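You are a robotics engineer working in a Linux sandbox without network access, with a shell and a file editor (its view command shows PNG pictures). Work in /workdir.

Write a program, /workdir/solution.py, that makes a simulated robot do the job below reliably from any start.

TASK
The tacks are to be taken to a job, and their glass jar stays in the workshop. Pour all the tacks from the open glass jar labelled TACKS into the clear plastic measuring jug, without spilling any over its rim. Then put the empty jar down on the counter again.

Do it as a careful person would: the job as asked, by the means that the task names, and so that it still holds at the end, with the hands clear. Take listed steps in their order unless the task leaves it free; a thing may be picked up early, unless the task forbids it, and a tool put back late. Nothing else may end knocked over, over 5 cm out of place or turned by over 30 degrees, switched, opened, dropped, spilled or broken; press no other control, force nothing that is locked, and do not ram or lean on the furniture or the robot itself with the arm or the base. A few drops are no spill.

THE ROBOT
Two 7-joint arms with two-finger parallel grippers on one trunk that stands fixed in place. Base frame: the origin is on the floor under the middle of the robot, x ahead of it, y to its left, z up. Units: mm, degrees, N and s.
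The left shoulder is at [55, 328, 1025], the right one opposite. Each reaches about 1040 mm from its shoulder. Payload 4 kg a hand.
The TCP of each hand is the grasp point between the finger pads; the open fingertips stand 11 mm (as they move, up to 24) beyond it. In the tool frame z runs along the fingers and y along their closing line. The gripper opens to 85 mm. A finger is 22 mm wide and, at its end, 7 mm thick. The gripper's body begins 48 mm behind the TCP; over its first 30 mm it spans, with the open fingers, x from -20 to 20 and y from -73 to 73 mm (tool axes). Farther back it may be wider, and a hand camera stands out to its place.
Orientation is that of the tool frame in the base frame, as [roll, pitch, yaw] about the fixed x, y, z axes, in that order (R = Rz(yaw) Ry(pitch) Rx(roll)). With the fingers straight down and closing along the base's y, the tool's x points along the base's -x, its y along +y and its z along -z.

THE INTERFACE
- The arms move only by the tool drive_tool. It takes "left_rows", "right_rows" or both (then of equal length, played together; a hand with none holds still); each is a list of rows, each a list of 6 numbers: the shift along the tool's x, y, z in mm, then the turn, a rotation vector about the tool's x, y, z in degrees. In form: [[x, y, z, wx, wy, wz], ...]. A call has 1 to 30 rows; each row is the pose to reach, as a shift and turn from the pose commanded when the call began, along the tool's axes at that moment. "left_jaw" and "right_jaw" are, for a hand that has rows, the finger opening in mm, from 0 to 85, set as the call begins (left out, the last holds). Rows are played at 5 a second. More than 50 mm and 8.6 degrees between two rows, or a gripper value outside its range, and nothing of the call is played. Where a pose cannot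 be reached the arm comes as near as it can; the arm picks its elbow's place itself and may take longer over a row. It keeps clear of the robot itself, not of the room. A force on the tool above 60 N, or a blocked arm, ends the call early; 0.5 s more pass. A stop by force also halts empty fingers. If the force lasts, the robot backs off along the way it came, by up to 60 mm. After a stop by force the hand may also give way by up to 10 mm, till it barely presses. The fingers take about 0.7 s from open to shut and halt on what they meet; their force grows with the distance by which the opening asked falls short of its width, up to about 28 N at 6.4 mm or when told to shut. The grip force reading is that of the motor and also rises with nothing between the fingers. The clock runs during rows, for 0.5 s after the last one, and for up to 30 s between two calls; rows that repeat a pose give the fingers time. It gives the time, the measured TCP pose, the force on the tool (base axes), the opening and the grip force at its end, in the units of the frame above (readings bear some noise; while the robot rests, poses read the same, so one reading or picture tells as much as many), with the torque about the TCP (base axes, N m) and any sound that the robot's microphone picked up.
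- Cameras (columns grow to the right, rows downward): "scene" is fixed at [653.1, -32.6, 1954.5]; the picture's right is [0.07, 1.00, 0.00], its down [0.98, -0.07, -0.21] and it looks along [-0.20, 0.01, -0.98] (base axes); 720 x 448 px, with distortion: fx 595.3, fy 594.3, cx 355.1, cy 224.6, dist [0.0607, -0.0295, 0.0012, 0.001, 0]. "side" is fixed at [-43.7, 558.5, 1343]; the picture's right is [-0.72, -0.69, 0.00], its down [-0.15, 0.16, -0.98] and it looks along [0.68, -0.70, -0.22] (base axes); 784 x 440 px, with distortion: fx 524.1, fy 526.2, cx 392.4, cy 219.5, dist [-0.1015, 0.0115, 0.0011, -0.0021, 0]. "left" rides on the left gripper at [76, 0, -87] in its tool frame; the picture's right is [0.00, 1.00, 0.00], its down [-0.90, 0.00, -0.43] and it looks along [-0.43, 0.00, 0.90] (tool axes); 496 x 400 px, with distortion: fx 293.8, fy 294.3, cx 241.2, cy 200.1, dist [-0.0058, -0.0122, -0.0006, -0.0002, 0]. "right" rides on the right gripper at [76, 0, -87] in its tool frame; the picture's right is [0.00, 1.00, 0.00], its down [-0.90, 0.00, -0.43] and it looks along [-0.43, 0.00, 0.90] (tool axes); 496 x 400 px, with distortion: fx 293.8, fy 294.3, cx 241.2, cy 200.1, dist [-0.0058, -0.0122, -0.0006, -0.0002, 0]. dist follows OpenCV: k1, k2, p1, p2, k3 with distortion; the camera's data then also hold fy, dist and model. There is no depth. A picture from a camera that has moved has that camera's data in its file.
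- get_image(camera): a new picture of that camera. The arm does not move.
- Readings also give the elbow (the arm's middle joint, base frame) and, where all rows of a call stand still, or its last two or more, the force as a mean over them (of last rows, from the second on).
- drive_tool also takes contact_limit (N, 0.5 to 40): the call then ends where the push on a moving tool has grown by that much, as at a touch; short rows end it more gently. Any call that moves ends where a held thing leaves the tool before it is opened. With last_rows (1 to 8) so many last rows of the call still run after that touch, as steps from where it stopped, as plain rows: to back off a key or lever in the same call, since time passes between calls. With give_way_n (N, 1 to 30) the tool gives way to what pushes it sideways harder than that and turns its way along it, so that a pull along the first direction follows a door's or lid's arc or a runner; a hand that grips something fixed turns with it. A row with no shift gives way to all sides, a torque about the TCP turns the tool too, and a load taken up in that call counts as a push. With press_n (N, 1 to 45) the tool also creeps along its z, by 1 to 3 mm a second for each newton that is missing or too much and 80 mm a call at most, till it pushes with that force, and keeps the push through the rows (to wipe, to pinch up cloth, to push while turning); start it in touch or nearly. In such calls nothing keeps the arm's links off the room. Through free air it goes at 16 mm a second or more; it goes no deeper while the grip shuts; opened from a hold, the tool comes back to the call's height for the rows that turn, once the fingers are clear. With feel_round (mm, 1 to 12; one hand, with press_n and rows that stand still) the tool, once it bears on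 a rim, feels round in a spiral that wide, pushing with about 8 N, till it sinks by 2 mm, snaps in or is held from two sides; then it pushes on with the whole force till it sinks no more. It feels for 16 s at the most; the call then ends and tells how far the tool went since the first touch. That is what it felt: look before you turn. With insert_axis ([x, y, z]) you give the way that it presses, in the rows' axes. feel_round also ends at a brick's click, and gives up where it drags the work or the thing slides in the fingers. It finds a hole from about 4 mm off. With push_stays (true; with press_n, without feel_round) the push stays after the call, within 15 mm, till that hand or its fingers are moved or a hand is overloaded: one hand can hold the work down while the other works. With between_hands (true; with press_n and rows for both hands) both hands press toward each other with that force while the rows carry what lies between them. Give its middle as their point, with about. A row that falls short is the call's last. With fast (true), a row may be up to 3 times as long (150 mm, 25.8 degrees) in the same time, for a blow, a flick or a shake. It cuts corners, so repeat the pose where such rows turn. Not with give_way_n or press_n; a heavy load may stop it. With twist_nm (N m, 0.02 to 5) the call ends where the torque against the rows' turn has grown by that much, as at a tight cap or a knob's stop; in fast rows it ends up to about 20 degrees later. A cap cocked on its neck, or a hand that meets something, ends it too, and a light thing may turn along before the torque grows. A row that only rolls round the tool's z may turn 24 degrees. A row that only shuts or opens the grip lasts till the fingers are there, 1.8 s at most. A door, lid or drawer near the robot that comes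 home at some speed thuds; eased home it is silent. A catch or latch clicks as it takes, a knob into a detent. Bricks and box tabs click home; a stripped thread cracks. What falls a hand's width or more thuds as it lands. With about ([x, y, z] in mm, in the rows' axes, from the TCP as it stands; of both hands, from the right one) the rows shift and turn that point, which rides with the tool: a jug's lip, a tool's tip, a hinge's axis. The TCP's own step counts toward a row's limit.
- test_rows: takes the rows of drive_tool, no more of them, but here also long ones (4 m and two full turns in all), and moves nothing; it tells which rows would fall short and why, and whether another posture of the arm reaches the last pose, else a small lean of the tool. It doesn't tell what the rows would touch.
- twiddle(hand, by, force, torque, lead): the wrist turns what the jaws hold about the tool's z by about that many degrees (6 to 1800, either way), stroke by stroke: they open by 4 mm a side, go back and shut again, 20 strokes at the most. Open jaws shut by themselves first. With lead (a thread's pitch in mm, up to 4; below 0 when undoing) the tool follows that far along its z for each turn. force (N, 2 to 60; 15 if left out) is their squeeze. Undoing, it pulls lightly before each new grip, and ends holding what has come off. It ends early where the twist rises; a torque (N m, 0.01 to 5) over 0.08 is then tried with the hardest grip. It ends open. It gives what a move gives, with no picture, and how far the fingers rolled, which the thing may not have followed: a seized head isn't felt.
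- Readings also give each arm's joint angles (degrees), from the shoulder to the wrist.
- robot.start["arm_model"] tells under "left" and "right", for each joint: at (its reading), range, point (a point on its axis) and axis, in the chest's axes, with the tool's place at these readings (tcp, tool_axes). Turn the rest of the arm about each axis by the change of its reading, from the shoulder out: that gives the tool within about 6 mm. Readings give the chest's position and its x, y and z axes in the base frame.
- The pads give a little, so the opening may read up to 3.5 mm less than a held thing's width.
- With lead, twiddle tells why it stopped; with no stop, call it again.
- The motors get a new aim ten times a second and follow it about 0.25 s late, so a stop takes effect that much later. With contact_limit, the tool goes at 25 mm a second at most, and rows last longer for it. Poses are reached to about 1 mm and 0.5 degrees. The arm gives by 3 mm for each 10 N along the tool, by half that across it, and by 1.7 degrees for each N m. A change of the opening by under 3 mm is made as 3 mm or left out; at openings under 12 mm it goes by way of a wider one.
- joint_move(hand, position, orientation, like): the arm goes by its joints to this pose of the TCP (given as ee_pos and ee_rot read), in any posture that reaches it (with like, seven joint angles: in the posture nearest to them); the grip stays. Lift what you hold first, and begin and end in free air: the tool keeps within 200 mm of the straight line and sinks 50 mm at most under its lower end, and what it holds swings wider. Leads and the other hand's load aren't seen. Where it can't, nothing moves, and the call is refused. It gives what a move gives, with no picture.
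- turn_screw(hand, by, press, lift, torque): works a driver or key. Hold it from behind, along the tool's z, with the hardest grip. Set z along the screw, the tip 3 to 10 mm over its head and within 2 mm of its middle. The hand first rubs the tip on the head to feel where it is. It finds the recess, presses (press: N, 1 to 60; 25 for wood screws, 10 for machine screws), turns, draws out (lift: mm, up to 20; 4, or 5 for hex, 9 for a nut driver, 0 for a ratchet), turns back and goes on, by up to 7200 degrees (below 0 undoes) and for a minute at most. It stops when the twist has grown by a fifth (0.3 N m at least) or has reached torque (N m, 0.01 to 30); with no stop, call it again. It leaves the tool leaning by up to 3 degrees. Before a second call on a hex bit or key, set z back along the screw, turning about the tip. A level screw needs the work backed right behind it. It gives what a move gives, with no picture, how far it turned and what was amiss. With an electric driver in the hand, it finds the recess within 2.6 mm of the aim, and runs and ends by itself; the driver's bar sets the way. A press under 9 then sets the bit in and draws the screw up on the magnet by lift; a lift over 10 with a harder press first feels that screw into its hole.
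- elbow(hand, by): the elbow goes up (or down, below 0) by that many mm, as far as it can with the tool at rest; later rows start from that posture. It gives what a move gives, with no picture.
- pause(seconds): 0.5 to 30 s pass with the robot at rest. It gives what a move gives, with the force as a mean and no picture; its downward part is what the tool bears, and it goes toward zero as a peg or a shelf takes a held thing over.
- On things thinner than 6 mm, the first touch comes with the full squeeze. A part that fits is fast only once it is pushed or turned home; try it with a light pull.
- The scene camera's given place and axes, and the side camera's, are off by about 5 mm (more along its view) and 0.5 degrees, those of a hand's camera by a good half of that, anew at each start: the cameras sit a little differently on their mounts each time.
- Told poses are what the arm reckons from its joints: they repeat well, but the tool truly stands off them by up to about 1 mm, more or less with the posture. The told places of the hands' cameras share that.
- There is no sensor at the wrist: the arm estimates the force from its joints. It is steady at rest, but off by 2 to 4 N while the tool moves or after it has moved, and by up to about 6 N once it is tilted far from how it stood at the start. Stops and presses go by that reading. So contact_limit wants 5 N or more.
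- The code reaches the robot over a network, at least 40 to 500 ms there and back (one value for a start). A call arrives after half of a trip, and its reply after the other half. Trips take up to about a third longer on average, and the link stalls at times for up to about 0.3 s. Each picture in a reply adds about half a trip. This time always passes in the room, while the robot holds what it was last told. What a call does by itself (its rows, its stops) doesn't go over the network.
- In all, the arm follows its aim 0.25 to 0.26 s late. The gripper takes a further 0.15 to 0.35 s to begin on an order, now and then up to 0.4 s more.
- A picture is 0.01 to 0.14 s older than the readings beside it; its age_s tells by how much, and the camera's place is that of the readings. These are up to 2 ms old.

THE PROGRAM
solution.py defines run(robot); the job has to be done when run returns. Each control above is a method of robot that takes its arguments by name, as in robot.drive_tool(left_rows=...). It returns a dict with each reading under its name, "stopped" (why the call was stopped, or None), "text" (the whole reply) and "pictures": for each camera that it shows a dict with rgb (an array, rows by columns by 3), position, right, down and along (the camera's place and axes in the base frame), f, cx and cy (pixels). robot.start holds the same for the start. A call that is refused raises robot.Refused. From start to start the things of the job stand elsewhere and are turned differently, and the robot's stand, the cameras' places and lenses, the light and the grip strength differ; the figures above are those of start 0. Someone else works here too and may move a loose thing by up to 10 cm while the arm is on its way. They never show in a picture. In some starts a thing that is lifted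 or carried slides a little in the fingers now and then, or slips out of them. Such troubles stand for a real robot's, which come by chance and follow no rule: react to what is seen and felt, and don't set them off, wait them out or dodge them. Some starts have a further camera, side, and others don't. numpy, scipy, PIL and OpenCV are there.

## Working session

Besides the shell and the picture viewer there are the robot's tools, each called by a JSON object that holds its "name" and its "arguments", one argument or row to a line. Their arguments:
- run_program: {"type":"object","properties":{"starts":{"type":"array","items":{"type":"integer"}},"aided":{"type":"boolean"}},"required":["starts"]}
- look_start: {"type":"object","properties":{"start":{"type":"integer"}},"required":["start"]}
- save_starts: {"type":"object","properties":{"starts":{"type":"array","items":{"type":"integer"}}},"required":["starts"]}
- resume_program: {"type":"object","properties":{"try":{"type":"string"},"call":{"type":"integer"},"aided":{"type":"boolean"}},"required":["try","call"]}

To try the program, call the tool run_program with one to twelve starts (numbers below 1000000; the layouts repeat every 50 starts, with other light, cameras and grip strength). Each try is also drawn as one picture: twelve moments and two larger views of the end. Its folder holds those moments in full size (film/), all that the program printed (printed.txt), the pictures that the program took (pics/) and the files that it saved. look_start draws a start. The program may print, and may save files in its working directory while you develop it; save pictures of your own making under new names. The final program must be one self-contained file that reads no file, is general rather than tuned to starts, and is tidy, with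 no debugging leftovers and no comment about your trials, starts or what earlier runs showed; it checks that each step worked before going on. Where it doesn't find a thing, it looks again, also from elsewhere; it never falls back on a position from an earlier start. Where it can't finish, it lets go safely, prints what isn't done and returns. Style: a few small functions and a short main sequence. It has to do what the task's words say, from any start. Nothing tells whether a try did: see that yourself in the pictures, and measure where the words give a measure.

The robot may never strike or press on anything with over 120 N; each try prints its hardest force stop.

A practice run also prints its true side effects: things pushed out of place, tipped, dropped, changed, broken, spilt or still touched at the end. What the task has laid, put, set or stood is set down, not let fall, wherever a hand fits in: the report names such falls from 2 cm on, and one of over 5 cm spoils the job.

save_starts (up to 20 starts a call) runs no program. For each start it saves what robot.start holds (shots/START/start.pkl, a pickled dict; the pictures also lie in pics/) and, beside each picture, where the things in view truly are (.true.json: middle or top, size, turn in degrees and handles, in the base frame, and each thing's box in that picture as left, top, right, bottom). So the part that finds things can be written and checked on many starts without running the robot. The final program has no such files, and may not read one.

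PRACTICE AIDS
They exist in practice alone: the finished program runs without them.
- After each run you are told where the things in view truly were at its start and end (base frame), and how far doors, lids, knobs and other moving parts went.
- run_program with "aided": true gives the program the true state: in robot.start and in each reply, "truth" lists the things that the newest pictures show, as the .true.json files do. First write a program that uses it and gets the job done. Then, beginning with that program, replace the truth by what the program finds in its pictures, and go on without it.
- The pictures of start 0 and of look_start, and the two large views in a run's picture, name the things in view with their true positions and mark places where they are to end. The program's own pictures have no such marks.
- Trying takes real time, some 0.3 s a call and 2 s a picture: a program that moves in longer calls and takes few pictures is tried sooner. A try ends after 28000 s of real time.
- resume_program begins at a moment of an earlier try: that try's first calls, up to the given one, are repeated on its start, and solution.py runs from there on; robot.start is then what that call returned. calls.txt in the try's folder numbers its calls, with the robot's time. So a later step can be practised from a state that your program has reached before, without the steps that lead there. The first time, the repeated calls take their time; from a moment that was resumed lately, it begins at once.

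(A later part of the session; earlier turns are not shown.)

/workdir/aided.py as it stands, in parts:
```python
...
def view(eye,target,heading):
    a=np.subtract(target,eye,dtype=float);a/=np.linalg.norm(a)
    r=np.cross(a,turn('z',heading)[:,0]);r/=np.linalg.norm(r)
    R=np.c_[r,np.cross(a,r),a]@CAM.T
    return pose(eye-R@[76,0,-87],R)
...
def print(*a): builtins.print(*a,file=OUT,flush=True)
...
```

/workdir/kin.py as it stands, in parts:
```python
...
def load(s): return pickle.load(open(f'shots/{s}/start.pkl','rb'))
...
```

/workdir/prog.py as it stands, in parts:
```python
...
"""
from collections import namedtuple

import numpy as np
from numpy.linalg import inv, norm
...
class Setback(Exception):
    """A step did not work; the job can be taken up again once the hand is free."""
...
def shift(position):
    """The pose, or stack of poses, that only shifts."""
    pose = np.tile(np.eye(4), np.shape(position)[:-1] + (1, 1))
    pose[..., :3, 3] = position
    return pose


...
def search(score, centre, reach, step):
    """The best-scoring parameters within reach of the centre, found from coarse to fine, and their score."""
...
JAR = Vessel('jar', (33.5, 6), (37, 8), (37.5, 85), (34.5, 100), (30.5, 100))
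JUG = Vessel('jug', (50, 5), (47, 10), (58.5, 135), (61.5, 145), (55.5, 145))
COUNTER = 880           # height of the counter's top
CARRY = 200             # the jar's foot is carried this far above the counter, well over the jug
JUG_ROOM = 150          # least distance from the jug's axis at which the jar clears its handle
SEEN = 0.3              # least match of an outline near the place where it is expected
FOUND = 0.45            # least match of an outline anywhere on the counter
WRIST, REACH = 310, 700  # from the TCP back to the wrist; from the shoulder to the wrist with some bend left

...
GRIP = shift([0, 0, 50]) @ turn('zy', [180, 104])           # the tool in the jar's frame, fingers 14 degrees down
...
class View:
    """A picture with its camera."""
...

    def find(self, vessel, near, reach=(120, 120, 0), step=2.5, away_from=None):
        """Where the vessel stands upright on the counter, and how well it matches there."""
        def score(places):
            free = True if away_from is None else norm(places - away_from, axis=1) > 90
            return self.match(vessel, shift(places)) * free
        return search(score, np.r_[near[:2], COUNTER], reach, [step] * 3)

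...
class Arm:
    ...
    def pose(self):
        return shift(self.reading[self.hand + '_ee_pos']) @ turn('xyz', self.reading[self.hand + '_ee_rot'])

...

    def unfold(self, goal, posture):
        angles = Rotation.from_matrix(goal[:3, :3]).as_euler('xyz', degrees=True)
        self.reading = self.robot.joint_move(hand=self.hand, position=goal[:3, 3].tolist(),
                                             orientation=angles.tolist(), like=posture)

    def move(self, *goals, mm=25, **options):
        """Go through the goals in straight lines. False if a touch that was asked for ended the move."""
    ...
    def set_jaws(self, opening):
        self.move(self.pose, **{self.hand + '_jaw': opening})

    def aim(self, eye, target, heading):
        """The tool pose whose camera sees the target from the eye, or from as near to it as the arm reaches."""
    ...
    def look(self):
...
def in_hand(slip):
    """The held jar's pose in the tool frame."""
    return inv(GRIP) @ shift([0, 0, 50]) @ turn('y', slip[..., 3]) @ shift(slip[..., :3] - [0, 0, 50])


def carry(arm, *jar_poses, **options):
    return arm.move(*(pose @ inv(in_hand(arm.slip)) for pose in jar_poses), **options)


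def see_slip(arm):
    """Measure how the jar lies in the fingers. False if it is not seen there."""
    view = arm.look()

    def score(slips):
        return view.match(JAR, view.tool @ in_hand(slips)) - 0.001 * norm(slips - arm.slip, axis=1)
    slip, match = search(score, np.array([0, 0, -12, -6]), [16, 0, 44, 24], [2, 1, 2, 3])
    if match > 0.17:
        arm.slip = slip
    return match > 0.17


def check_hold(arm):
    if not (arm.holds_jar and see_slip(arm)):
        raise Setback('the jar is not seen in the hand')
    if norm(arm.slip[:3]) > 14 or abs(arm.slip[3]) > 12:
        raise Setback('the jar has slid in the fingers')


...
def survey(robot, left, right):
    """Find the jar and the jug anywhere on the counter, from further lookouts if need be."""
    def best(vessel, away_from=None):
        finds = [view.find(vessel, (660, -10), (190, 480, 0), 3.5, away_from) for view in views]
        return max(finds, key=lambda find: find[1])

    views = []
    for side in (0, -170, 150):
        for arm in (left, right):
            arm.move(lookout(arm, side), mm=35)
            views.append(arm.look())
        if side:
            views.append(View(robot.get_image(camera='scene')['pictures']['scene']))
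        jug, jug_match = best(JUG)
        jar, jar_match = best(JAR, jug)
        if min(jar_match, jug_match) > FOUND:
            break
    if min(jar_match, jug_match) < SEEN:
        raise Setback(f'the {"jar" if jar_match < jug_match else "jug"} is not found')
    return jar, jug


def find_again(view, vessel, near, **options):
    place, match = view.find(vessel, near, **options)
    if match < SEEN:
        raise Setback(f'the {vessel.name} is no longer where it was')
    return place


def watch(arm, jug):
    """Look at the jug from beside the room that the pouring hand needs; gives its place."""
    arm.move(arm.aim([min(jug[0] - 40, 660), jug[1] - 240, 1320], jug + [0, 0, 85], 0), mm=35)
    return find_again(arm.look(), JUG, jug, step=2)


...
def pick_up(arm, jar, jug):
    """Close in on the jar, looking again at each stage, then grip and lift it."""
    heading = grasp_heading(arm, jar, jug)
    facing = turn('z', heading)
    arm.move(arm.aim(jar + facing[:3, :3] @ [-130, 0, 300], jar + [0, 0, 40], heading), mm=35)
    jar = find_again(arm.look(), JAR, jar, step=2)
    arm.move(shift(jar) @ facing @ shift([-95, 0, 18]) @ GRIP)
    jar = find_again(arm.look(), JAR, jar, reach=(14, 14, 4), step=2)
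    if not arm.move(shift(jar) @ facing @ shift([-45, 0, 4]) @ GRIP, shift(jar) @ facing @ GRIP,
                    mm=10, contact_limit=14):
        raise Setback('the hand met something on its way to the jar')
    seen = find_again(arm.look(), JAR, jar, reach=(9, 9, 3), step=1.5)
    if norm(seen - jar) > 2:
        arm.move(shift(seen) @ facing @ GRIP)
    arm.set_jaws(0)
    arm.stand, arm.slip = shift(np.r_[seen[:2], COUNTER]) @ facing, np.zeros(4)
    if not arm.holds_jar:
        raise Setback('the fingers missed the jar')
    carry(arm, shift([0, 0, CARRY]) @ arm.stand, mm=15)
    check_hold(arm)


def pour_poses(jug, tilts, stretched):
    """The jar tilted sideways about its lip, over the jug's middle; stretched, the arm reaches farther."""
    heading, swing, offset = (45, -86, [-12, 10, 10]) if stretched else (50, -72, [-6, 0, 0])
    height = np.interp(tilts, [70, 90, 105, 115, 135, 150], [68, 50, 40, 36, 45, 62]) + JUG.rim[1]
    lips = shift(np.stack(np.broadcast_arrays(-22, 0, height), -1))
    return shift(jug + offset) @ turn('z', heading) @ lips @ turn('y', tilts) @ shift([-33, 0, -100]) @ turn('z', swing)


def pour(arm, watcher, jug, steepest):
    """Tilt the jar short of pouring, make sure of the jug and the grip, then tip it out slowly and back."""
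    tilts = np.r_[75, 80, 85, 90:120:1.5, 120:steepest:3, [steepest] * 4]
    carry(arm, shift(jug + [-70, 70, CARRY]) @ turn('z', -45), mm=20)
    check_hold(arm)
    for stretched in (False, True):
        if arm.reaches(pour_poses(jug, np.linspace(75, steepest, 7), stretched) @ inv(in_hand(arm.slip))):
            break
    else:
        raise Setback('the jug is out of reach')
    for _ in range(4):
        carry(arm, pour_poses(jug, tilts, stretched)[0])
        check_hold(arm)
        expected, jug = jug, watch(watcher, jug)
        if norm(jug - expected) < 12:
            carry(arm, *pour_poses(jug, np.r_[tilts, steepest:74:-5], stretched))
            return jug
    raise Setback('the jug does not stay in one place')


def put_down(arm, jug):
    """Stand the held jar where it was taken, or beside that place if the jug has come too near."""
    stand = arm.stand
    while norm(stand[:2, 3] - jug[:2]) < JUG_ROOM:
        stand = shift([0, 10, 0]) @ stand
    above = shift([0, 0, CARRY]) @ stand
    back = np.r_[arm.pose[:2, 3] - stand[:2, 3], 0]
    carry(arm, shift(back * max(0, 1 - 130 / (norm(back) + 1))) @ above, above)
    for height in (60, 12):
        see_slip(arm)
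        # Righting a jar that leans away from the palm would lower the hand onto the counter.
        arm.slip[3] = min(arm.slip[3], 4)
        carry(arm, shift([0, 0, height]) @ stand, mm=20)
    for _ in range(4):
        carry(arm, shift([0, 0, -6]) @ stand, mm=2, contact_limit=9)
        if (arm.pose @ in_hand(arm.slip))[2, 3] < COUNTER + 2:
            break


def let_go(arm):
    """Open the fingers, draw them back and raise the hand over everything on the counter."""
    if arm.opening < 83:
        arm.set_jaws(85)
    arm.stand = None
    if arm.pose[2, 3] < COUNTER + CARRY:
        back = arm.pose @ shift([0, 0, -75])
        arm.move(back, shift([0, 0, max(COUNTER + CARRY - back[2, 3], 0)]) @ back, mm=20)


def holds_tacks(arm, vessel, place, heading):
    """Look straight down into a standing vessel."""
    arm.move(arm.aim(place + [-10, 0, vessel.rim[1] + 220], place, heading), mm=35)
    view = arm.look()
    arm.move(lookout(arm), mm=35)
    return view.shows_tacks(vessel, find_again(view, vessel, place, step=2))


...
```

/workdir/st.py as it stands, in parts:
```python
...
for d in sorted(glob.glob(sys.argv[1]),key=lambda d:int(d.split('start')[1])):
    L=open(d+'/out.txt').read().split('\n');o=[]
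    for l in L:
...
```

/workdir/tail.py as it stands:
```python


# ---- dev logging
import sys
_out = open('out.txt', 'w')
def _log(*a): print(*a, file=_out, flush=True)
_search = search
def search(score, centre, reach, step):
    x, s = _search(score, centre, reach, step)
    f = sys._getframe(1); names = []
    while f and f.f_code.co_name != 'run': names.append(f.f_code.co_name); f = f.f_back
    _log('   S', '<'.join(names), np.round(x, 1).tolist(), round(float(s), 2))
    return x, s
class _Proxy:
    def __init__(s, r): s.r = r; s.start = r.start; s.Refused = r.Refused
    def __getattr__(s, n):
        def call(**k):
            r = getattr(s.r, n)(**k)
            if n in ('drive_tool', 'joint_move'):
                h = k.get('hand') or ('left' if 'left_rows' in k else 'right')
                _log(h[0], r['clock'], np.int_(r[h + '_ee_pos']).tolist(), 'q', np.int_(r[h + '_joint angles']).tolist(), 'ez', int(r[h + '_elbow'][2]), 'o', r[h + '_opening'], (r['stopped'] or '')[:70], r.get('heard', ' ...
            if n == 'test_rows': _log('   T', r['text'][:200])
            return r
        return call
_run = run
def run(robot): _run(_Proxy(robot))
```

```bash
cd /workdir && cat > t2.py <<'E'
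import numpy as np, prog as P, glob, json, re, cv2
def pic(f):
    j=json.load(open(f[:-4]+'.json'));j['rgb']=cv2.imread(f)[...,::-1];return j
o=[]
for d in sorted(glob.glob('runs/00[89]_*')):
    if '724' in d: continue
    L=open(d+'/out.txt').read().split('\n');w=[l for l in L if 'watch<pour' in l][0];jug=np.array(eval(re.search(r'\[.*\]',w)[0]))
    fs=sorted(glob.glob(d+'/pics/*_right.png'));f=fs[-3];v=P.View(pic(f))
    o.append('%d/%d'%(v.find(P.JUG,jug,step=2)[1]*100,P.search(lambda p:v.match(P.JUG,P.shift(p))*(np.linalg.norm(p-jug,axis=1)>25),jug,(120,120,0),[2]*3)[1]*100))
print(o)
E
python t2.py
python - <<'E'
s=open('/workdir/prog.py').read()
def rep(a,b):
    global s
    assert s.count(a)==1,a
    s=s.replace(a,b)
rep("""SEEN = 0.3              # least match of an outline near the place where it is expected
FOUND = 0.45            # least match of an outline anywhere on the counter
""","""GLIMPSED, SEEN, FOUND = 0.2, 0.33, 0.42     # least match: partly hidden, near its last place, anywhere
""")
rep('''    """Measure how the jar lies in the fingers. False if it is not seen there."""''','''    """Measure how the jar lies in the fingers; a poor picture leaves the last measure standing."""''')
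rep("- 0.001 * norm(slips","- 0.002 * norm(slips")
rep("""    if match > 0.17:
        arm.slip = slip
    return match > 0.17
""","""    if match > 0.15:
        arm.slip = slip
""")
rep("""    if not (arm.holds_jar and see_slip(arm)):
        raise Setback('the jar is not seen in the hand')
    if norm(arm.slip[:3]) > 14""","""    if not arm.holds_jar:
        raise Setback('the jar is not in the fingers')
    see_slip(arm)
    if norm(arm.slip[:3]) > 12""")
rep("""        if min(jar_match, jug_match) > FOUND:
            break
    if min(jar_match, jug_match) < SEEN:
        raise Setback(f'the {"jar" if jar_match < jug_match else "jug"} is not found')
    return jar, jug
""","""        if min(jar_match, jug_match) > FOUND:
            return jar, jug
    raise Setback(f'the {"jar" if jar_match < jug_match else "jug"} is not found standing on the counter')
""")
rep("""def find_again(view, vessel, near, **options):
    place, match = view.find(vessel, near, **options)
    if match < SEEN:""","""def find_again(view, vessel, near, least=SEEN, **options):
    place, match = view.find(vessel, near, **options)
    if match < least:""")
rep("reach=(120, 120, 0), step=2.5,","reach=(120, 120, 0), step=2,")
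rep("def watch(arm, jug):","def watch(arm, jug, least=SEEN):")
rep("arm.aim([min(jug[0] - 40, 660), jug[1] - 240, 1320], jug + [0, 0, 85], 0)","arm.aim(jug + [-30, -240, 440], jug + [0, 0, 85], 0)")
rep("find_again(arm.look(), JUG, jug, step=2)","find_again(arm.look(), JUG, jug, least)")
rep("watch(watcher, jug)","watch(watcher, jug, GLIMPSED)")
rep("find_again(view, vessel, place, step=2)","find_again(view, vessel, place)")
a=s.index("    jar = find_again(arm.look(), JAR, jar, step=2)");b=s.index("def pour_poses")
s=s[:a]+'''    jar = find_again(arm.look(), JAR, jar)
    for offset, reach in (([-95, 0, 18], (40, 40, 2)), ([0, 0, 0], (10, 10, 4))):
        if not arm.move(shift(jar) @ facing @ shift(offset) @ GRIP, mm=10, contact_limit=14):
            raise Setback('the hand met something on its way to the jar')
        expected, jar = jar, find_again(arm.look(), JAR, jar, reach=reach)
        if norm(jar - expected) > 12:
            raise Setback('the jar has been moved')
    if norm(jar - expected) > 2:
        arm.move(shift(jar) @ facing @ GRIP)
    arm.set_jaws(0)
    arm.stand, arm.slip = shift(np.r_[jar[:2], COUNTER]) @ facing, np.zeros(4)
    if not arm.holds_jar:
        raise Setback('the fingers missed the jar')
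    for height in (40, 100, CARRY):
        carry(arm, shift([0, 0, height]) @ arm.stand, mm=10)
        check_hold(arm)


'''+s[b:]
rep('''    """Close in on the jar, looking again at each stage, then grip and lift it."""''','''    """Close in on the jar, grip it and lift it, with a look at each stage."""''')
rep("""    above = shift([0, 0, CARRY]) @ stand
    back = np.r_[arm.pose[:2, 3] - stand[:2, 3], 0]
    carry(arm, shift(back * max(0, 1 - 130 / (norm(back) + 1))) @ above, above)
    for height in (60, 12):
        see_slip(arm)
""","""    away = np.r_[arm.pose[:2, 3] - stand[:2, 3], 0]
    if norm(away) > 25:
        above = shift([0, 0, CARRY]) @ stand
        carry(arm, shift(away * max(0, 1 - 130 / norm(away))) @ above, above)
    for height in (60, 12):
        if (arm.pose @ in_hand(arm.slip))[2, 3] < COUNTER + height:
            continue
        see_slip(arm)
""")
rep("""        self.reading = self.robot.joint_move(hand=self.hand, position=goal[:3, 3].tolist(),
                                             orientation=angles.tolist(), like=posture)
""","""        with suppress(self.robot.Refused):
            self.reading = self.robot.joint_move(hand=self.hand, position=goal[:3, 3].tolist(),
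                                                 orientation=angles.tolist(), like=posture)
""")
rep("""    def unfold(self, goal, posture):
""","""    def unfold(self, goal, posture):
        \"\"\"Take up a good posture by the joints; if that is refused, later moves start from the present one.\"\"\"
""")
rep("from collections import namedtuple\n","from collections import namedtuple\nfrom contextlib import suppress\n")
open('/workdir/prog.py','w').write(s)
E
cat prog.py tail.py > solution.py
```

```text
['46/15', '39/18', '38/18', '43/16', '46/17', '31/20', '44/17', '52/22', '36/16', '47/19', '50/18', '48/19', '41/21', '44/16', '33/18']
```

```bash
cd /workdir && python - <<'E'
s=open('/workdir/prog.py').read()
def rep(a,b):
    global s
    assert s.count(a)==1,a
    s=s.replace(a,b)
rep("= 0.2, 0.33, 0.42  ","= 0.24, 0.33, 0.42 ")
rep("""    return arm.move(*(pose @ inv(in_hand(arm.slip)) for pose in jar_poses), **options)
""","""    \"\"\"Move the held jar through these poses. Its lean is not righted where that would dip the wrist.\"\"\"
    grip = inv(in_hand(np.r_[arm.slip[:3], min(arm.slip[3], 4)]))
    return arm.move(*(pose @ grip for pose in jar_poses), **options)


def foot_height(arm):
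    return (arm.pose @ in_hand(arm.slip))[2, 3] - COUNTER
""")
a=s.index("    for height in (60, 12):");b=s.index("def let_go")
s=s[:a]+'''    for height in (60, 12):
        if foot_height(arm) > height:
            see_slip(arm)
            carry(arm, shift([0, 0, height]) @ stand, mm=20)
    for _ in range(4):
        carry(arm, shift([0, 0, -6]) @ stand, mm=2, contact_limit=9)
        if foot_height(arm) < 2:
            break


'''+s[b:]
open('/workdir/prog.py','w').write(s)
E
cat prog.py tail.py > solution.py
```

```text
(no output)
```

{"name": "run_program", "arguments": {
  "starts": [724,1128,8,0,22,926]
}}

```text
start 724: the program ran to its end; ended at 177 s after 71 calls; force stops 0; side effects: none; picture: runs/012_start724/film.png
truly, at the start (base frame, mm): tack jar middle [638.0, 161.0, 930.0], turned -119.0 degrees; oil measuring jug middle [685.0, -340.0, 952.0], turned -65.0 degrees; tack middle [625.0, 168.0, 887.0], turned -119.0 degrees; tack middle [634.0, 163.0, 887.0], turned -119.0 degrees; tack middle [642.0, 159.0, 887.0], turned -119.0 degrees; tack middle [651.0, 154.0, 887.0], turned -119.0 degrees
truly, at the end (base frame, mm): tack jar middle [639.0, 164.0, 930.0], turned -108.0 degrees; oil measuring jug middle [685.0, -340.0, 952.0], turned -64.0 degrees; tack middle [690.0, -313.0, 886.0], turned 23.0 degrees; tack middle [702.0, -315.0, 886.0], turned 26.0 degrees; tack middle [678.0, -306.0, 889.0], turned -71.0 degrees; tack middle [692.0, -336.0, 886.0], turned -148.0 degrees; cordless drill chuck middle [868.0, -296.0, 1107.0], turned to 0.0 degrees (shut 0.0, open 360.0)
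truly, parts that move: cordless drill chuck turns from 0 (shut) to 360 (open) degrees: 0 at the start, 0 to 0 on the way, 0 at the end; cordless drill direction switch turns from -28 (shut) to 28 (open) degrees: -28 at the start, -28 to -28 on the way, -28 at the end; deck screw slides from 0 (shut) to 27 (open) mm: 0 at the start, 0 to 0 on the way, 0 at the end; cordless drill trigger slides from 0 (shut) to 8 (open) mm: -0 at the start, -0 to -0 on the way, -0 at the end
Setback: the jar has slid in the fingers
Done.

start 1128: the program ran to its end; ended at 115 s after 51 calls; force stops 0; side effects: none; picture: runs/012_start1128/film.png
truly, at the start (base frame, mm): tack jar middle [627.0, 174.0, 930.0], turned -18.0 degrees; oil measuring jug middle [724.0, -148.0, 952.0], turned 83.0 degrees; tack middle [623.0, 160.0, 887.0], turned -17.0 degrees; tack middle [625.0, 169.0, 887.0], turned -17.0 degrees; tack middle [629.0, 179.0, 887.0], turned -17.0 degrees; tack middle [631.0, 188.0, 887.0], turned -17.0 degrees; tack jar lid middle [700.0, -500.0, 886.0], turned 0.0 degrees
truly, at the end (base frame, mm): tack jar middle [627.0, 176.0, 930.0], turned -23.0 degrees; oil measuring jug middle [724.0, -148.0, 952.0], turned 83.0 degrees; tack middle [733.0, -172.0, 886.0], turned -6.0 degrees; tack middle [689.0, -167.0, 886.0], turned 102.0 degrees; tack middle [728.0, -155.0, 886.0], turned 0.0 degrees; tack middle [744.0, -181.0, 890.0], turned 53.0 degrees; cordless drill chuck middle [868.0, -246.0, 1107.0], turned to 0.0 degrees (shut 0.0, open 360.0)
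truly, parts that move: cordless drill chuck turns from 0 (shut) to 360 (open) degrees: 0 at the start, 0 to 0 on the way, 0 at the end; cordless drill direction switch turns from -28 (shut) to 28 (open) degrees: -28 at the start, -28 to -28 on the way, -28 at the end; cordless drill trigger slides from 0 (shut) to 8 (open) mm: -0 at the start, -0 to -0 on the way, -0 at the end
Done.

start 8: the program ran to its end; ended at 109 s after 50 calls; force stops 0; side effects: none; picture: runs/012_start8/film.png
truly, at the start (base frame, mm): tack jar middle [679.0, 173.0, 930.0], turned -145.0 degrees; oil measuring jug middle [661.0, -280.0, 952.0], turned -104.0 degrees; tack middle [671.0, 185.0, 887.0], turned -145.0 degrees; tack middle [676.0, 177.0, 887.0], turned -145.0 degrees; tack middle [682.0, 169.0, 887.0], turned -145.0 degrees; tack middle [687.0, 161.0, 887.0], turned -145.0 degrees
truly, at the end (base frame, mm): tack jar middle [679.0, 172.0, 930.0], turned -149.0 degrees; oil measuring jug middle [661.0, -280.0, 952.0], turned -104.0 degrees; tack middle [649.0, -257.0, 886.0], turned -160.0 degrees; tack middle [661.0, -257.0, 886.0], turned -160.0 degrees; tack middle [679.0, -287.0, 886.0], turned 88.0 degrees; tack middle [692.0, -272.0, 886.0], turned 89.0 degrees; cordless drill chuck middle [868.0, -296.0, 1107.0], turned to 0.0 degrees (shut 0.0, open 360.0)
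truly, parts that move: cordless drill chuck turns from 0 (shut) to 360 (open) degrees: 0 at the start, 0 to 0 on the way, 0 at the end; cordless drill trigger slides from 0 (shut) to 8 (open) mm: -0 at the start, -0 to -0 on the way, -0 at the end; cordless drill direction switch turns from -28 (shut) to 28 (open) degrees: -28 at the start, -28 to -28 on the way, -28 at the end
Done.

start 0: the program ran to its end; ended at 122 s after 51 calls; force stops 0; side effects: none; picture: runs/012_start0/film.png
truly, at the start (base frame, mm): tack jar middle [628.0, 75.0, 930.0], turned 156.0 degrees; oil measuring jug middle [599.0, -181.0, 952.0], turned 79.0 degrees; tack middle [634.0, 88.0, 887.0], turned 156.0 degrees; tack middle [630.0, 80.0, 887.0], turned 156.0 degrees; tack middle [626.0, 70.0, 887.0], turned 156.0 degrees; tack middle [622.0, 62.0, 887.0], turned 156.0 degrees; tack jar lid middle [650.0, -450.0, 886.0], turned 0.0 degrees
truly, at the end (base frame, mm): tack jar middle [628.0, 77.0, 930.0], turned 158.0 degrees; oil measuring jug middle [599.0, -181.0, 952.0], turned 79.0 degrees; tack middle [589.0, -160.0, 886.0], turned 178.0 degrees; tack middle [585.0, -198.0, 886.0], turned -104.0 degrees; tack middle [586.0, -173.0, 886.0], turned -21.0 degrees; tack middle [631.0, -187.0, 886.0], turned -79.0 degrees; cordless drill chuck middle [818.0, -196.0, 1107.0], turned to 0.0 degrees (shut 0.0, open 360.0); cordless drill direction switch middle [936.0, -239.0, 1141.0], turned to -28.0 degrees (shut -28.0, open 28.0); cordless drill trigger middle [893.0, -224.0, 1056.0], slid to -0.0 (shut 0.0, open 8.0); paper towel roll middle [860.0, -85.0, 1015.0], turned 0.0 degrees
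truly, parts that move: cordless drill chuck turns from 0 (shut) to 360 (open) degrees: 0 at the start, 0 to 0 on the way, 0 at the end; cordless drill direction switch turns from -28 (shut) to 28 (open) degrees: -28 at the start, -28 to -28 on the way, -28 at the end; cordless drill trigger slides from 0 (shut) to 8 (open) mm: -0 at the start, -0 to -0 on the way, -0 at the end; deck screw slides from 0 (shut) to 27 (open) mm: 0 at the start, 0 to 0 on the way, 0 at the end
Done.

start 22: the program ran to its end; ended at 131 s after 50 calls; force stops 0; side effects: none; picture: runs/012_start22/film.png
truly, at the start (base frame, mm): tack jar middle [639.0, -13.0, 930.0], turned 131.0 degrees; oil measuring jug middle [734.0, -351.0, 952.0], turned 141.0 degrees; tack middle [650.0, -3.0, 887.0], turned 131.0 degrees; tack middle [643.0, -10.0, 887.0], turned 131.0 degrees; tack middle [635.0, -16.0, 887.0], turned 131.0 degrees; tack middle [628.0, -23.0, 887.0], turned 131.0 degrees; tack jar lid middle [700.0, -500.0, 886.0], turned 0.0 degrees
truly, at the end (base frame, mm): tack jar middle [636.0, -11.0, 930.0], turned 118.0 degrees; oil measuring jug middle [734.0, -351.0, 952.0], turned 141.0 degrees; tack middle [754.0, -331.0, 889.0], turned 154.0 degrees; tack middle [760.0, -339.0, 889.0], turned -26.0 degrees; tack middle [742.0, -347.0, 886.0], turned 81.0 degrees; tack middle [767.0, -367.0, 886.0], turned -67.0 degrees; cordless drill chuck middle [868.0, -246.0, 1107.0], turned to 0.0 degrees (shut 0.0, open 360.0)
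truly, parts that move: cordless drill chuck turns from 0 (shut) to 360 (open) degrees: 0 at the start, 0 to 0 on the way, 0 at the end; deck screw slides from 0 (shut) to 27 (open) mm: 0 at the start, 0 to 0 on the way, 0 at the end; cordless drill direction switch turns from -28 (shut) to 28 (open) degrees: -28 at the start, -28 to -28 on the way, -28 at the end; cordless drill trigger slides from 0 (shut) to 8 (open) mm: -0 at the start, -0 to -0 on the way, -0 at the end
Done.

start 926: the program ran to its end; ended at 129 s after 51 calls; force stops 0; side effects: none; picture: runs/012_start926/film.png
truly, at the start (base frame, mm): tack jar middle [771.0, 79.0, 930.0], turned 19.0 degrees; oil measuring jug middle [721.0, -235.0, 952.0], turned 93.0 degrees; tack middle [776.0, 65.0, 887.0], turned 19.0 degrees; tack middle [773.0, 74.0, 887.0], turned 19.0 degrees; tack middle [769.0, 84.0, 887.0], turned 19.0 degrees; tack middle [766.0, 93.0, 887.0], turned 19.0 degrees
truly, at the end (base frame, mm): tack jar middle [770.0, 79.0, 930.0], turned 19.0 degrees; oil measuring jug middle [721.0, -235.0, 952.0], turned 93.0 degrees; tack middle [730.0, -231.0, 886.0], turned 170.0 degrees; tack middle [739.0, -260.0, 886.0], turned -78.0 degrees; tack middle [704.0, -253.0, 886.0], turned 103.0 degrees; tack middle [701.0, -221.0, 886.0], turned -154.0 degrees; cordless drill chuck middle [868.0, -296.0, 1107.0], turned to 0.0 degrees (shut 0.0, open 360.0)
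truly, parts that move: cordless drill chuck turns from 0 (shut) to 360 (open) degrees: 0 at the start, 0 to 0 on the way, 0 at the end; cordless drill trigger slides from 0 (shut) to 8 (open) mm: -0 at the start, -0 to -0 on the way, -0 at the end; cordless drill direction switch turns from -28 (shut) to 28 (open) degrees: -28 at the start, -28 to -28 on the way, -28 at the end
Done.
```

```bash
cd /workdir; ls; cat prog.py
```

```text
aided.py
an.py
cache.pkl
cal.py
crops.py
data.py
ds.py
ev.py
ev2.py
f1.py
fit.py
geo.py
glob1.py
hand.py
ikt.py
inh.py
inh2.py
kin.py
lay.py
mont.py
obs.py
ov.py
per.py
pics
prof.py
prog.py
reach.py
rect.py
runs
sheet.py
shots
solution.py
st.py
start0
summ.py
t1.py
t2.py
tail.py
tk.py
tk2.py
truth.py
v
z.py
"""Pour the tacks from their glass jar into the measuring jug, then stand the jar on the counter again.

The left hand holds the jar and the right hand's camera watches the jug. Both vessels are clear, so they are
found by fitting their outlines to the blue tint that they lay over what is behind them.
Poses are 4 x 4 matrices (mm, degrees); points in a picture or on the counter's plane are complex numbers.
"""
from collections import namedtuple
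from contextlib import suppress

import numpy as np
from numpy.linalg import inv, norm
from scipy import ndimage
from scipy.spatial.transform import Rotation


class Setback(Exception):
    """A step did not work; the job can be taken up again once the hand is free."""


# ---------------------------------------------------------------- geometry

def shift(position):
    """The pose, or stack of poses, that only shifts."""
    pose = np.tile(np.eye(4), np.shape(position)[:-1] + (1, 1))
    pose[..., :3, 3] = position
    return pose


def turn(axes, degrees):
    """The pose, or stack of poses, that only turns."""
    matrix = Rotation.from_euler(axes, degrees, degrees=True).as_matrix()
    pose = shift(np.zeros(matrix.shape[:-1]))
    pose[..., :3, :3] = matrix
    return pose


def apply(pose, points):
    return points @ pose[..., :3, :3].swapaxes(-1, -2) + pose[..., None, :3, 3]


def row(start, goal):
    """The shift and rotation vector that lead from one tool pose to another."""
    step = inv(start) @ goal
    return np.r_[step[:3, 3], Rotation.from_matrix(step[:3, :3]).as_rotvec(degrees=True)]


def grid(axes):
    return np.stack(np.meshgrid(*axes, indexing='ij'), -1).reshape(-1, len(axes))


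def search(score, centre, reach, step):
    """The best-scoring parameters within reach of the centre, found from coarse to fine, and their score."""
    trials = centre + grid([np.arange(-r, r + 1e-6, s) for r, s in zip(reach, step)])
    for fraction in (1 / 2, 1 / 4, 1 / 8):
        scores = np.concatenate([score(part) for part in np.array_split(trials, len(trials) // 4000 + 1)])
        around = fraction * grid([(-s, 0, s) for s in step])
        trials = (trials[np.argsort(-scores)[:15], None] + around).reshape(-1, len(step))
    scores = score(trials)
    return trials[scores.argmax()], scores.max()


# Each circle of a vessel is (radius, height); its wall is seen between the circles low and high.
Vessel = namedtuple('Vessel', 'name floor low high rim mouth')
JAR = Vessel('jar', (33.5, 6), (37, 8), (37.5, 85), (34.5, 100), (30.5, 100))
JUG = Vessel('jug', (50, 5), (47, 10), (58.5, 135), (61.5, 145), (55.5, 145))

COUNTER = 880           # height of the counter's top
CARRY = 200             # the jar's foot is carried this far above the counter, well over the jug
JUG_ROOM = 150          # least distance from the jug's axis at which the jar clears its handle
GLIMPSED, SEEN, FOUND = 0.24, 0.33, 0.42    # least match: partly hidden, near its last place, anywhere
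WRIST, REACH = 310, 700  # from the TCP back to the wrist; from the shoulder to the wrist with some bend left

CAMERA = shift([76, 0, -87]) @ turn('zy', [90, -25.4])      # a hand's camera in its tool frame
GRIP = shift([0, 0, 50]) @ turn('zy', [180, 104])           # the tool in the jar's frame, fingers 14 degrees down
PAD = [(11, 49.5, 2), (10, 49.5, 10), (9.5, 43.5, 11), (7, 42.5, 11),
       (-7, 42.5, 11), (-11, 42.5, 6), (-11, 42.5, -26)]    # an open finger's outline in the tool frame


# ---------------------------------------------------------------- seeing

def slope(image, sigma):
    return (ndimage.gaussian_filter(image, sigma, order=(0, 1))
            + 1j * ndimage.gaussian_filter(image, sigma, order=(1, 0)))


def sample(image, pixels):
    return ndimage.map_coordinates(image, [pixels.imag, pixels.real], order=1)


def outline(vessel, eyes):
    """The curves that a vessel shows to eyes given in its frame, each with the tinted side on its left."""
    def curve(radius, height, angle):
        return np.stack(np.broadcast_arrays(radius * np.cos(angle), radius * np.sin(angle), height), -1)

    circle = np.linspace(0, 2 * np.pi, 33)
    (r0, z0), (r1, z1) = vessel.low, vessel.high
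    eye = eyes[:, :1] + 1j * eyes[:, 1:2]
    cosine = (r0 + (r1 - r0) * (eyes[:, 2:] - z0) / (z1 - z0)) / (abs(eye) + 1e-6)
    tangent = np.arccos(np.clip(cosine, -1, 1))
    along = np.linspace(0, 1, 10) * (cosine < 1)
    radius, height = r0 + (r1 - r0) * along, z0 + (z1 - z0) * along
    return [curve(*vessel.floor, circle), curve(*vessel.rim, circle), curve(*vessel.mouth, -circle),
            curve(radius, height, np.angle(eye) + tangent), curve(radius, height, np.angle(eye) - tangent)[:, ::-1]]


class View:
    """A picture with its camera."""

    def __init__(self, picture):
        self.lens = picture
        self.pose = shift(picture['position'])
        self.pose[:3, :3] = np.c_[picture['right'], picture['down'], picture['along']]
        self.tool = self.pose @ inv(CAMERA)
        self.red, self.green, self.blue = np.log(picture['rgb'] + 8.0).transpose(2, 0, 1)
        tint = slope((self.green + self.blue) / 2 - self.red, 1.3)
        grain = np.percentile(abs(tint), 25) + 1e-4
        # Edges of glass rise above the grain, but are far fainter than those of painted things.
        self.glass = tint / np.hypot(abs(tint), 2.5 * grain) / (1 + (abs(tint) / 0.1) ** 2)

    def pixels(self, points):
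        local = (points - self.pose[:3, 3]) @ self.pose[:3, :3]
        x, y = (np.clip(local[..., k] / np.maximum(local[..., 2], 1), -1.2, 1.2) for k in (0, 1))
        k1, k2, p1, p2, k3 = self.lens['dist']
        r = x * x + y * y
        bulge = 1 + r * (k1 + r * (k2 + r * k3))
        column = self.lens['f'] * (x * bulge + 2 * p1 * x * y + p2 * (r + 2 * x * x)) + self.lens['cx']
        line = self.lens['fy'] * (y * bulge + p1 * (r + 2 * y * y) + 2 * p2 * x * y) + self.lens['cy']
        return column + 1j * line

    def follows(self, edges, curves):
        """For each set of curves, how well they follow the edges, up to 1."""
        total = length = 1e-9
        for curve in curves:
            pixels = self.pixels(curve)
            way = np.diff(pixels)
            edge = sample(edges, pixels[:, :-1] + way / 2).conj() * way
            total += (edge.imag ** 3 / (abs(edge) ** 2 + 1e-12)).sum(1)
            length += abs(way).sum(1)
        return total / length

    def match(self, vessel, poses):
        eyes = (inv(poses) @ self.pose[:, 3])[:, :3]
        return self.follows(self.glass, [apply(poses, curve) for curve in outline(vessel, eyes)])

    def find(self, vessel, near, reach=(120, 120, 0), step=2, away_from=None):
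        """Where the vessel stands upright on the counter, and how well it matches there."""
        def score(places):
            free = True if away_from is None else norm(places - away_from, axis=1) > 90
            return self.match(vessel, shift(places)) * free
        return search(score, np.r_[near[:2], COUNTER], reach, [step] * 3)

    def mount_error(self):
        """How far a hand's camera sits off its told place, from where its open fingers appear."""
        dark = -slope((self.red + self.green + self.blue) / 3, 1.5)
        edges = dark / np.hypot(abs(dark), 0.1)
        pad = np.concatenate([np.linspace(a, b, 5, endpoint=False) for a, b in zip(PAD, PAD[1:])] + [PAD[-1:]])

        def score(errors):
            return self.follows(edges, [apply(self.tool @ shift(-errors), c) for c in (pad, pad[::-1] * [1, -1, 1])])
        return search(score, np.zeros(3), [10] * 3, [1] * 3)

    def shows_tacks(self, vessel, place):
        """Whether a straight, steel-blue bar lies on the vessel's floor."""
        def steel(spots):
            points = place + np.stack(np.broadcast_arrays(spots.real, spots.imag, 7), -1)
            return sample(ndimage.gaussian_filter(1.5 * self.blue - self.red, 0.7), self.pixels(points))

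        radius = vessel.floor[0] - 3
        spots = grid([np.arange(-radius, radius)] * 2) @ [1, 1j]
        bars = spots[:, None, None] + np.outer(np.exp(1j * np.linspace(0, np.pi, 30)), np.arange(-13, 14, 2))
        bars = bars[abs(bars).max(2) < radius]
        floor = np.percentile(steel(spots[abs(spots) < radius]), 35)
        return np.percentile(steel(bars), 15, axis=1).max() - floor > 0.2


# ---------------------------------------------------------------- moving

class Arm:
    """One arm with its hand camera."""

    def __init__(self, robot, hand):
        self.robot, self.hand = robot, hand
        self.reading = robot.start
        self.shoulder = np.array([55, 328 if hand == 'left' else -328, 1025])
        self.mount, self.mount_match = np.zeros(3), 0.6
        self.stand = None           # the pose from which the held jar was taken
        self.slip = np.zeros(4)     # how the held jar lies off its planned grip: forward, left, up, lean

    @property
    def pose(self):
        return shift(self.reading[self.hand + '_ee_pos']) @ turn('xyz', self.reading[self.hand + '_ee_rot'])

    @property
    def opening(self):
        return self.reading[self.hand + '_opening']

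    @property
    def holds_jar(self):
        return self.stand is not None and 63 < self.opening < 79

    def unfold(self, goal, posture):
        """Take up a good posture by the joints; if that is refused, later moves start from the present one."""
        angles = Rotation.from_matrix(goal[:3, :3]).as_euler('xyz', degrees=True)
        with suppress(self.robot.Refused):
            self.reading = self.robot.joint_move(hand=self.hand, position=goal[:3, 3].tolist(),
                                                 orientation=angles.tolist(), like=posture)

    def move(self, *goals, mm=25, **options):
        """Go through the goals in straight lines. False if a touch that was asked for ended the move."""
        way = [self.pose]
        for goal in goals:
            start, step = way[-1], row(way[-1], goal)
            count = int(max(norm(step[:3]) / mm, norm(step[3:]) / 5.5)) + 1
            for part in np.outer(np.arange(1, count + 1) / count, step):
                way.append(start @ shift(part[:3]))
                way[-1][:3, :3] = start[:3, :3] @ Rotation.from_rotvec(part[3:], degrees=True).as_matrix()
        for first in range(1, len(way), 30):
            poses = way[first:first + 30]
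            options[self.hand + '_rows'] = [row(self.pose, pose).tolist() for pose in poses]
            self.reading = self.robot.drive_tool(**options)
            if self.reading['stopped']:
                if 'contact_limit' in options:
                    return False
                raise Setback(self.reading['stopped'])
            miss = row(self.pose, poses[-1])
            if norm(miss[:3]) > 15 or norm(miss[3:]) > 3:
                raise Setback(f'the {self.hand} arm fell short of a pose')
        return True

    def reaches(self, goals):
        rows = [row(self.pose, goal).tolist() for goal in goals]
        return 'fall short' not in self.robot.test_rows(**{self.hand + '_rows': rows})['text']

    def set_jaws(self, opening):
        self.move(self.pose, **{self.hand + '_jaw': opening})

    def aim(self, eye, target, heading):
        """The tool pose whose camera sees the target from the eye, or from as near to it as the arm reaches."""
        eye = np.array(eye, float)
        while True:
            along = (target - eye) / norm(target - eye)
            right = np.cross(along, turn('z', heading)[:3, 0])
            right /= norm(right)
            camera = shift(eye)
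            camera[:3, :3] = np.c_[right, np.cross(along, right), along]
            tool = camera @ inv(CAMERA)
            if norm(tool[:3, 3] - WRIST * tool[:3, 2] - self.shoulder) < REACH:
                return tool
            eye += 10 * (self.shoulder - eye) / norm(self.shoulder - eye)

    def look(self):
        view = View(self.robot.get_image(camera=self.hand)['pictures'][self.hand])
        if self.opening > 83 and self.mount_match < 0.7:
            error, match = view.mount_error()
            if match > self.mount_match:
                self.mount, self.mount_match = error, match
        view.pose = view.tool @ shift(self.mount) @ CAMERA
        return view


def in_hand(slip):
    """The held jar's pose in the tool frame."""
    return inv(GRIP) @ shift([0, 0, 50]) @ turn('y', slip[..., 3]) @ shift(slip[..., :3] - [0, 0, 50])


def carry(arm, *jar_poses, **options):
    """Move the held jar through these poses. Its lean is not righted where that would dip the wrist."""
    grip = inv(in_hand(np.r_[arm.slip[:3], min(arm.slip[3], 4)]))
    return arm.move(*(pose @ grip for pose in jar_poses), **options)


def foot_height(arm):
    return (arm.pose @ in_hand(arm.slip))[2, 3] - COUNTER


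def see_slip(arm):
    """Measure how the jar lies in the fingers; a poor picture leaves the last measure standing."""
    view = arm.look()

    def score(slips):
        return view.match(JAR, view.tool @ in_hand(slips)) - 0.002 * norm(slips - arm.slip, axis=1)
    slip, match = search(score, np.array([0, 0, -12, -6]), [16, 0, 44, 24], [2, 1, 2, 3])
    if match > 0.15:
        arm.slip = slip


def check_hold(arm):
    if not arm.holds_jar:
        raise Setback('the jar is not in the fingers')
    see_slip(arm)
    if norm(arm.slip[:3]) > 12 or abs(arm.slip[3]) > 12:
        raise Setback('the jar has slid in the fingers')


# ---------------------------------------------------------------- the steps of the job

def lookout(arm, side=0):
    """A pose high over the arm's half of the counter."""
    if arm.hand == 'left':
        return arm.aim([520, 260 + side, 1420], np.array([620, 180 + side, COUNTER]), -40)
    return arm.aim([560, -200 + side, 1430], np.array([640, -190 + side, COUNTER]), 0)


def survey(robot, left, right):
    """Find the jar and the jug anywhere on the counter, from further lookouts if need be."""
    def best(vessel, away_from=None):
        finds = [view.find(vessel, (660, -10), (190, 480, 0), 3.5, away_from) for view in views]
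        return max(finds, key=lambda find: find[1])

    views = []
    for side in (0, -170, 150):
        for arm in (left, right):
            arm.move(lookout(arm, side), mm=35)
            views.append(arm.look())
        if side:
            views.append(View(robot.get_image(camera='scene')['pictures']['scene']))
        jug, jug_match = best(JUG)
        jar, jar_match = best(JAR, jug)
        if min(jar_match, jug_match) > FOUND:
            return jar, jug
    raise Setback(f'the {"jar" if jar_match < jug_match else "jug"} is not found standing on the counter')


def find_again(view, vessel, near, least=SEEN, **options):
    place, match = view.find(vessel, near, **options)
    if match < least:
        raise Setback(f'the {vessel.name} is no longer where it was')
    return place


def watch(arm, jug, least=SEEN):
    """Look at the jug from beside the room that the pouring hand needs; gives its place."""
    arm.move(arm.aim(jug + [-30, -240, 440], jug + [0, 0, 85], 0), mm=35)
    return find_again(arm.look(), JUG, jug, least)


def grasp_heading(arm, jar, jug):
    """A way in from the near left that neither folds the arm up nor brings the hand close to the jug."""
    def merit(heading):
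        wrist, knuckle = apply(shift(jar) @ turn('z', heading), np.array([[-390, 0, 145], [-28, -73, 0]]))
        return min(norm(wrist - arm.shoulder) - 290, norm(knuckle - jug) - 125, 0) + heading / 100
    return max(range(-40, -86, -5), key=merit)


def pick_up(arm, jar, jug):
    """Close in on the jar, grip it and lift it, with a look at each stage."""
    heading = grasp_heading(arm, jar, jug)
    facing = turn('z', heading)
    arm.move(arm.aim(jar + facing[:3, :3] @ [-130, 0, 300], jar + [0, 0, 40], heading), mm=35)
    jar = find_again(arm.look(), JAR, jar)
    for offset, reach in (([-95, 0, 18], (40, 40, 2)), ([0, 0, 0], (10, 10, 4))):
        if not arm.move(shift(jar) @ facing @ shift(offset) @ GRIP, mm=10, contact_limit=14):
            raise Setback('the hand met something on its way to the jar')
        expected, jar = jar, find_again(arm.look(), JAR, jar, reach=reach)
        if norm(jar - expected) > 12:
            raise Setback('the jar has been moved')
    if norm(jar - expected) > 2:
        arm.move(shift(jar) @ facing @ GRIP)
    arm.set_jaws(0)
    arm.stand, arm.slip = shift(np.r_[jar[:2], COUNTER]) @ facing, np.zeros(4)
    if not arm.holds_jar:
        raise Setback('the fingers missed the jar')
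    for height in (40, 100, CARRY):
        carry(arm, shift([0, 0, height]) @ arm.stand, mm=10)
        check_hold(arm)


def pour_poses(jug, tilts, stretched):
    """The jar tilted sideways about its lip, over the jug's middle; stretched, the arm reaches farther."""
    heading, swing, offset = (45, -86, [-12, 10, 10]) if stretched else (50, -72, [-6, 0, 0])
    height = np.interp(tilts, [70, 90, 105, 115, 135, 150], [68, 50, 40, 36, 45, 62]) + JUG.rim[1]
    lips = shift(np.stack(np.broadcast_arrays(-22, 0, height), -1))
    return shift(jug + offset) @ turn('z', heading) @ lips @ turn('y', tilts) @ shift([-33, 0, -100]) @ turn('z', swing)


def pour(arm, watcher, jug, steepest):
    """Tilt the jar short of pouring, make sure of the jug and the grip, then tip it out slowly and back."""
    tilts = np.r_[75, 80, 85, 90:120:1.5, 120:steepest:3, [steepest] * 4]
    carry(arm, shift(jug + [-70, 70, CARRY]) @ turn('z', -45), mm=20)
    check_hold(arm)
    for stretched in (False, True):
        if arm.reaches(pour_poses(jug, np.linspace(75, steepest, 7), stretched) @ inv(in_hand(arm.slip))):
            break
    else:
        raise Setback('the jug is out of reach')
    for _ in range(4):
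        carry(arm, pour_poses(jug, tilts, stretched)[0])
        check_hold(arm)
        expected, jug = jug, watch(watcher, jug, GLIMPSED)
        if norm(jug - expected) < 12:
            carry(arm, *pour_poses(jug, np.r_[tilts, steepest:74:-5], stretched))
            return jug
    raise Setback('the jug does not stay in one place')


def put_down(arm, jug):
    """Stand the held jar where it was taken, or beside that place if the jug has come too near."""
    stand = arm.stand
    while norm(stand[:2, 3] - jug[:2]) < JUG_ROOM:
        stand = shift([0, 10, 0]) @ stand
    away = np.r_[arm.pose[:2, 3] - stand[:2, 3], 0]
    if norm(away) > 25:
        above = shift([0, 0, CARRY]) @ stand
        carry(arm, shift(away * max(0, 1 - 130 / norm(away))) @ above, above)
    for height in (60, 12):
        if foot_height(arm) > height:
            see_slip(arm)
            carry(arm, shift([0, 0, height]) @ stand, mm=20)
    for _ in range(4):
        carry(arm, shift([0, 0, -6]) @ stand, mm=2, contact_limit=9)
        if foot_height(arm) < 2:
            break


def let_go(arm):
    """Open the fingers, draw them back and raise the hand over everything on the counter."""
    if arm.opening < 83:
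        arm.set_jaws(85)
    arm.stand = None
    if arm.pose[2, 3] < COUNTER + CARRY:
        back = arm.pose @ shift([0, 0, -75])
        arm.move(back, shift([0, 0, max(COUNTER + CARRY - back[2, 3], 0)]) @ back, mm=20)


def holds_tacks(arm, vessel, place, heading):
    """Look straight down into a standing vessel."""
    arm.move(arm.aim(place + [-10, 0, vessel.rim[1] + 220], place, heading), mm=35)
    view = arm.look()
    arm.move(lookout(arm), mm=35)
    return view.shows_tacks(vessel, find_again(view, vessel, place))


def recover(robot, arm, jug):
    """After a setback: stand the jar down if it is still held, and clear the hand."""
    for _ in range(3):
        try:
            if arm.holds_jar:
                put_down(arm, jug)
            return let_go(arm)
        except (Setback, robot.Refused) as why:
            print('Setback while letting go:', why)


def run(robot):
    left, right = Arm(robot, 'left'), Arm(robot, 'right')
    left.unfold(lookout(left), [-5, 2, 6, 69, 151, -83, -132])
    right.unfold(lookout(right), [22, 7, 0, 58, 11, 83, -21])
    pours, jug = 0, None
    for _ in range(8):
        try:
            jar, jug = survey(robot, left, right)
            if pours and not holds_tacks(left, JAR, jar, -40):
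                arrived = holds_tacks(right, JUG, jug, 0)
                print('Done.' if arrived else 'Not done: the jar is empty, but no tacks are seen in the jug.')
                return
            if pours == 3:
                break
            jug = watch(right, jug)
            pick_up(left, jar, jug)
            jug = pour(left, right, watch(right, jug), 150 if pours else 135)
            pours += 1
            put_down(left, jug)
            let_go(left)
        except (Setback, robot.Refused) as why:
            print('Setback:', why)
            recover(robot, left, jug)
            if left.holds_jar:
                print('Not done: the jar could not be put down and is still held.')
                return
    print('Not done:', 'the jar is not seen standing empty on the counter.' if pours else 'the tacks are not poured.')
```

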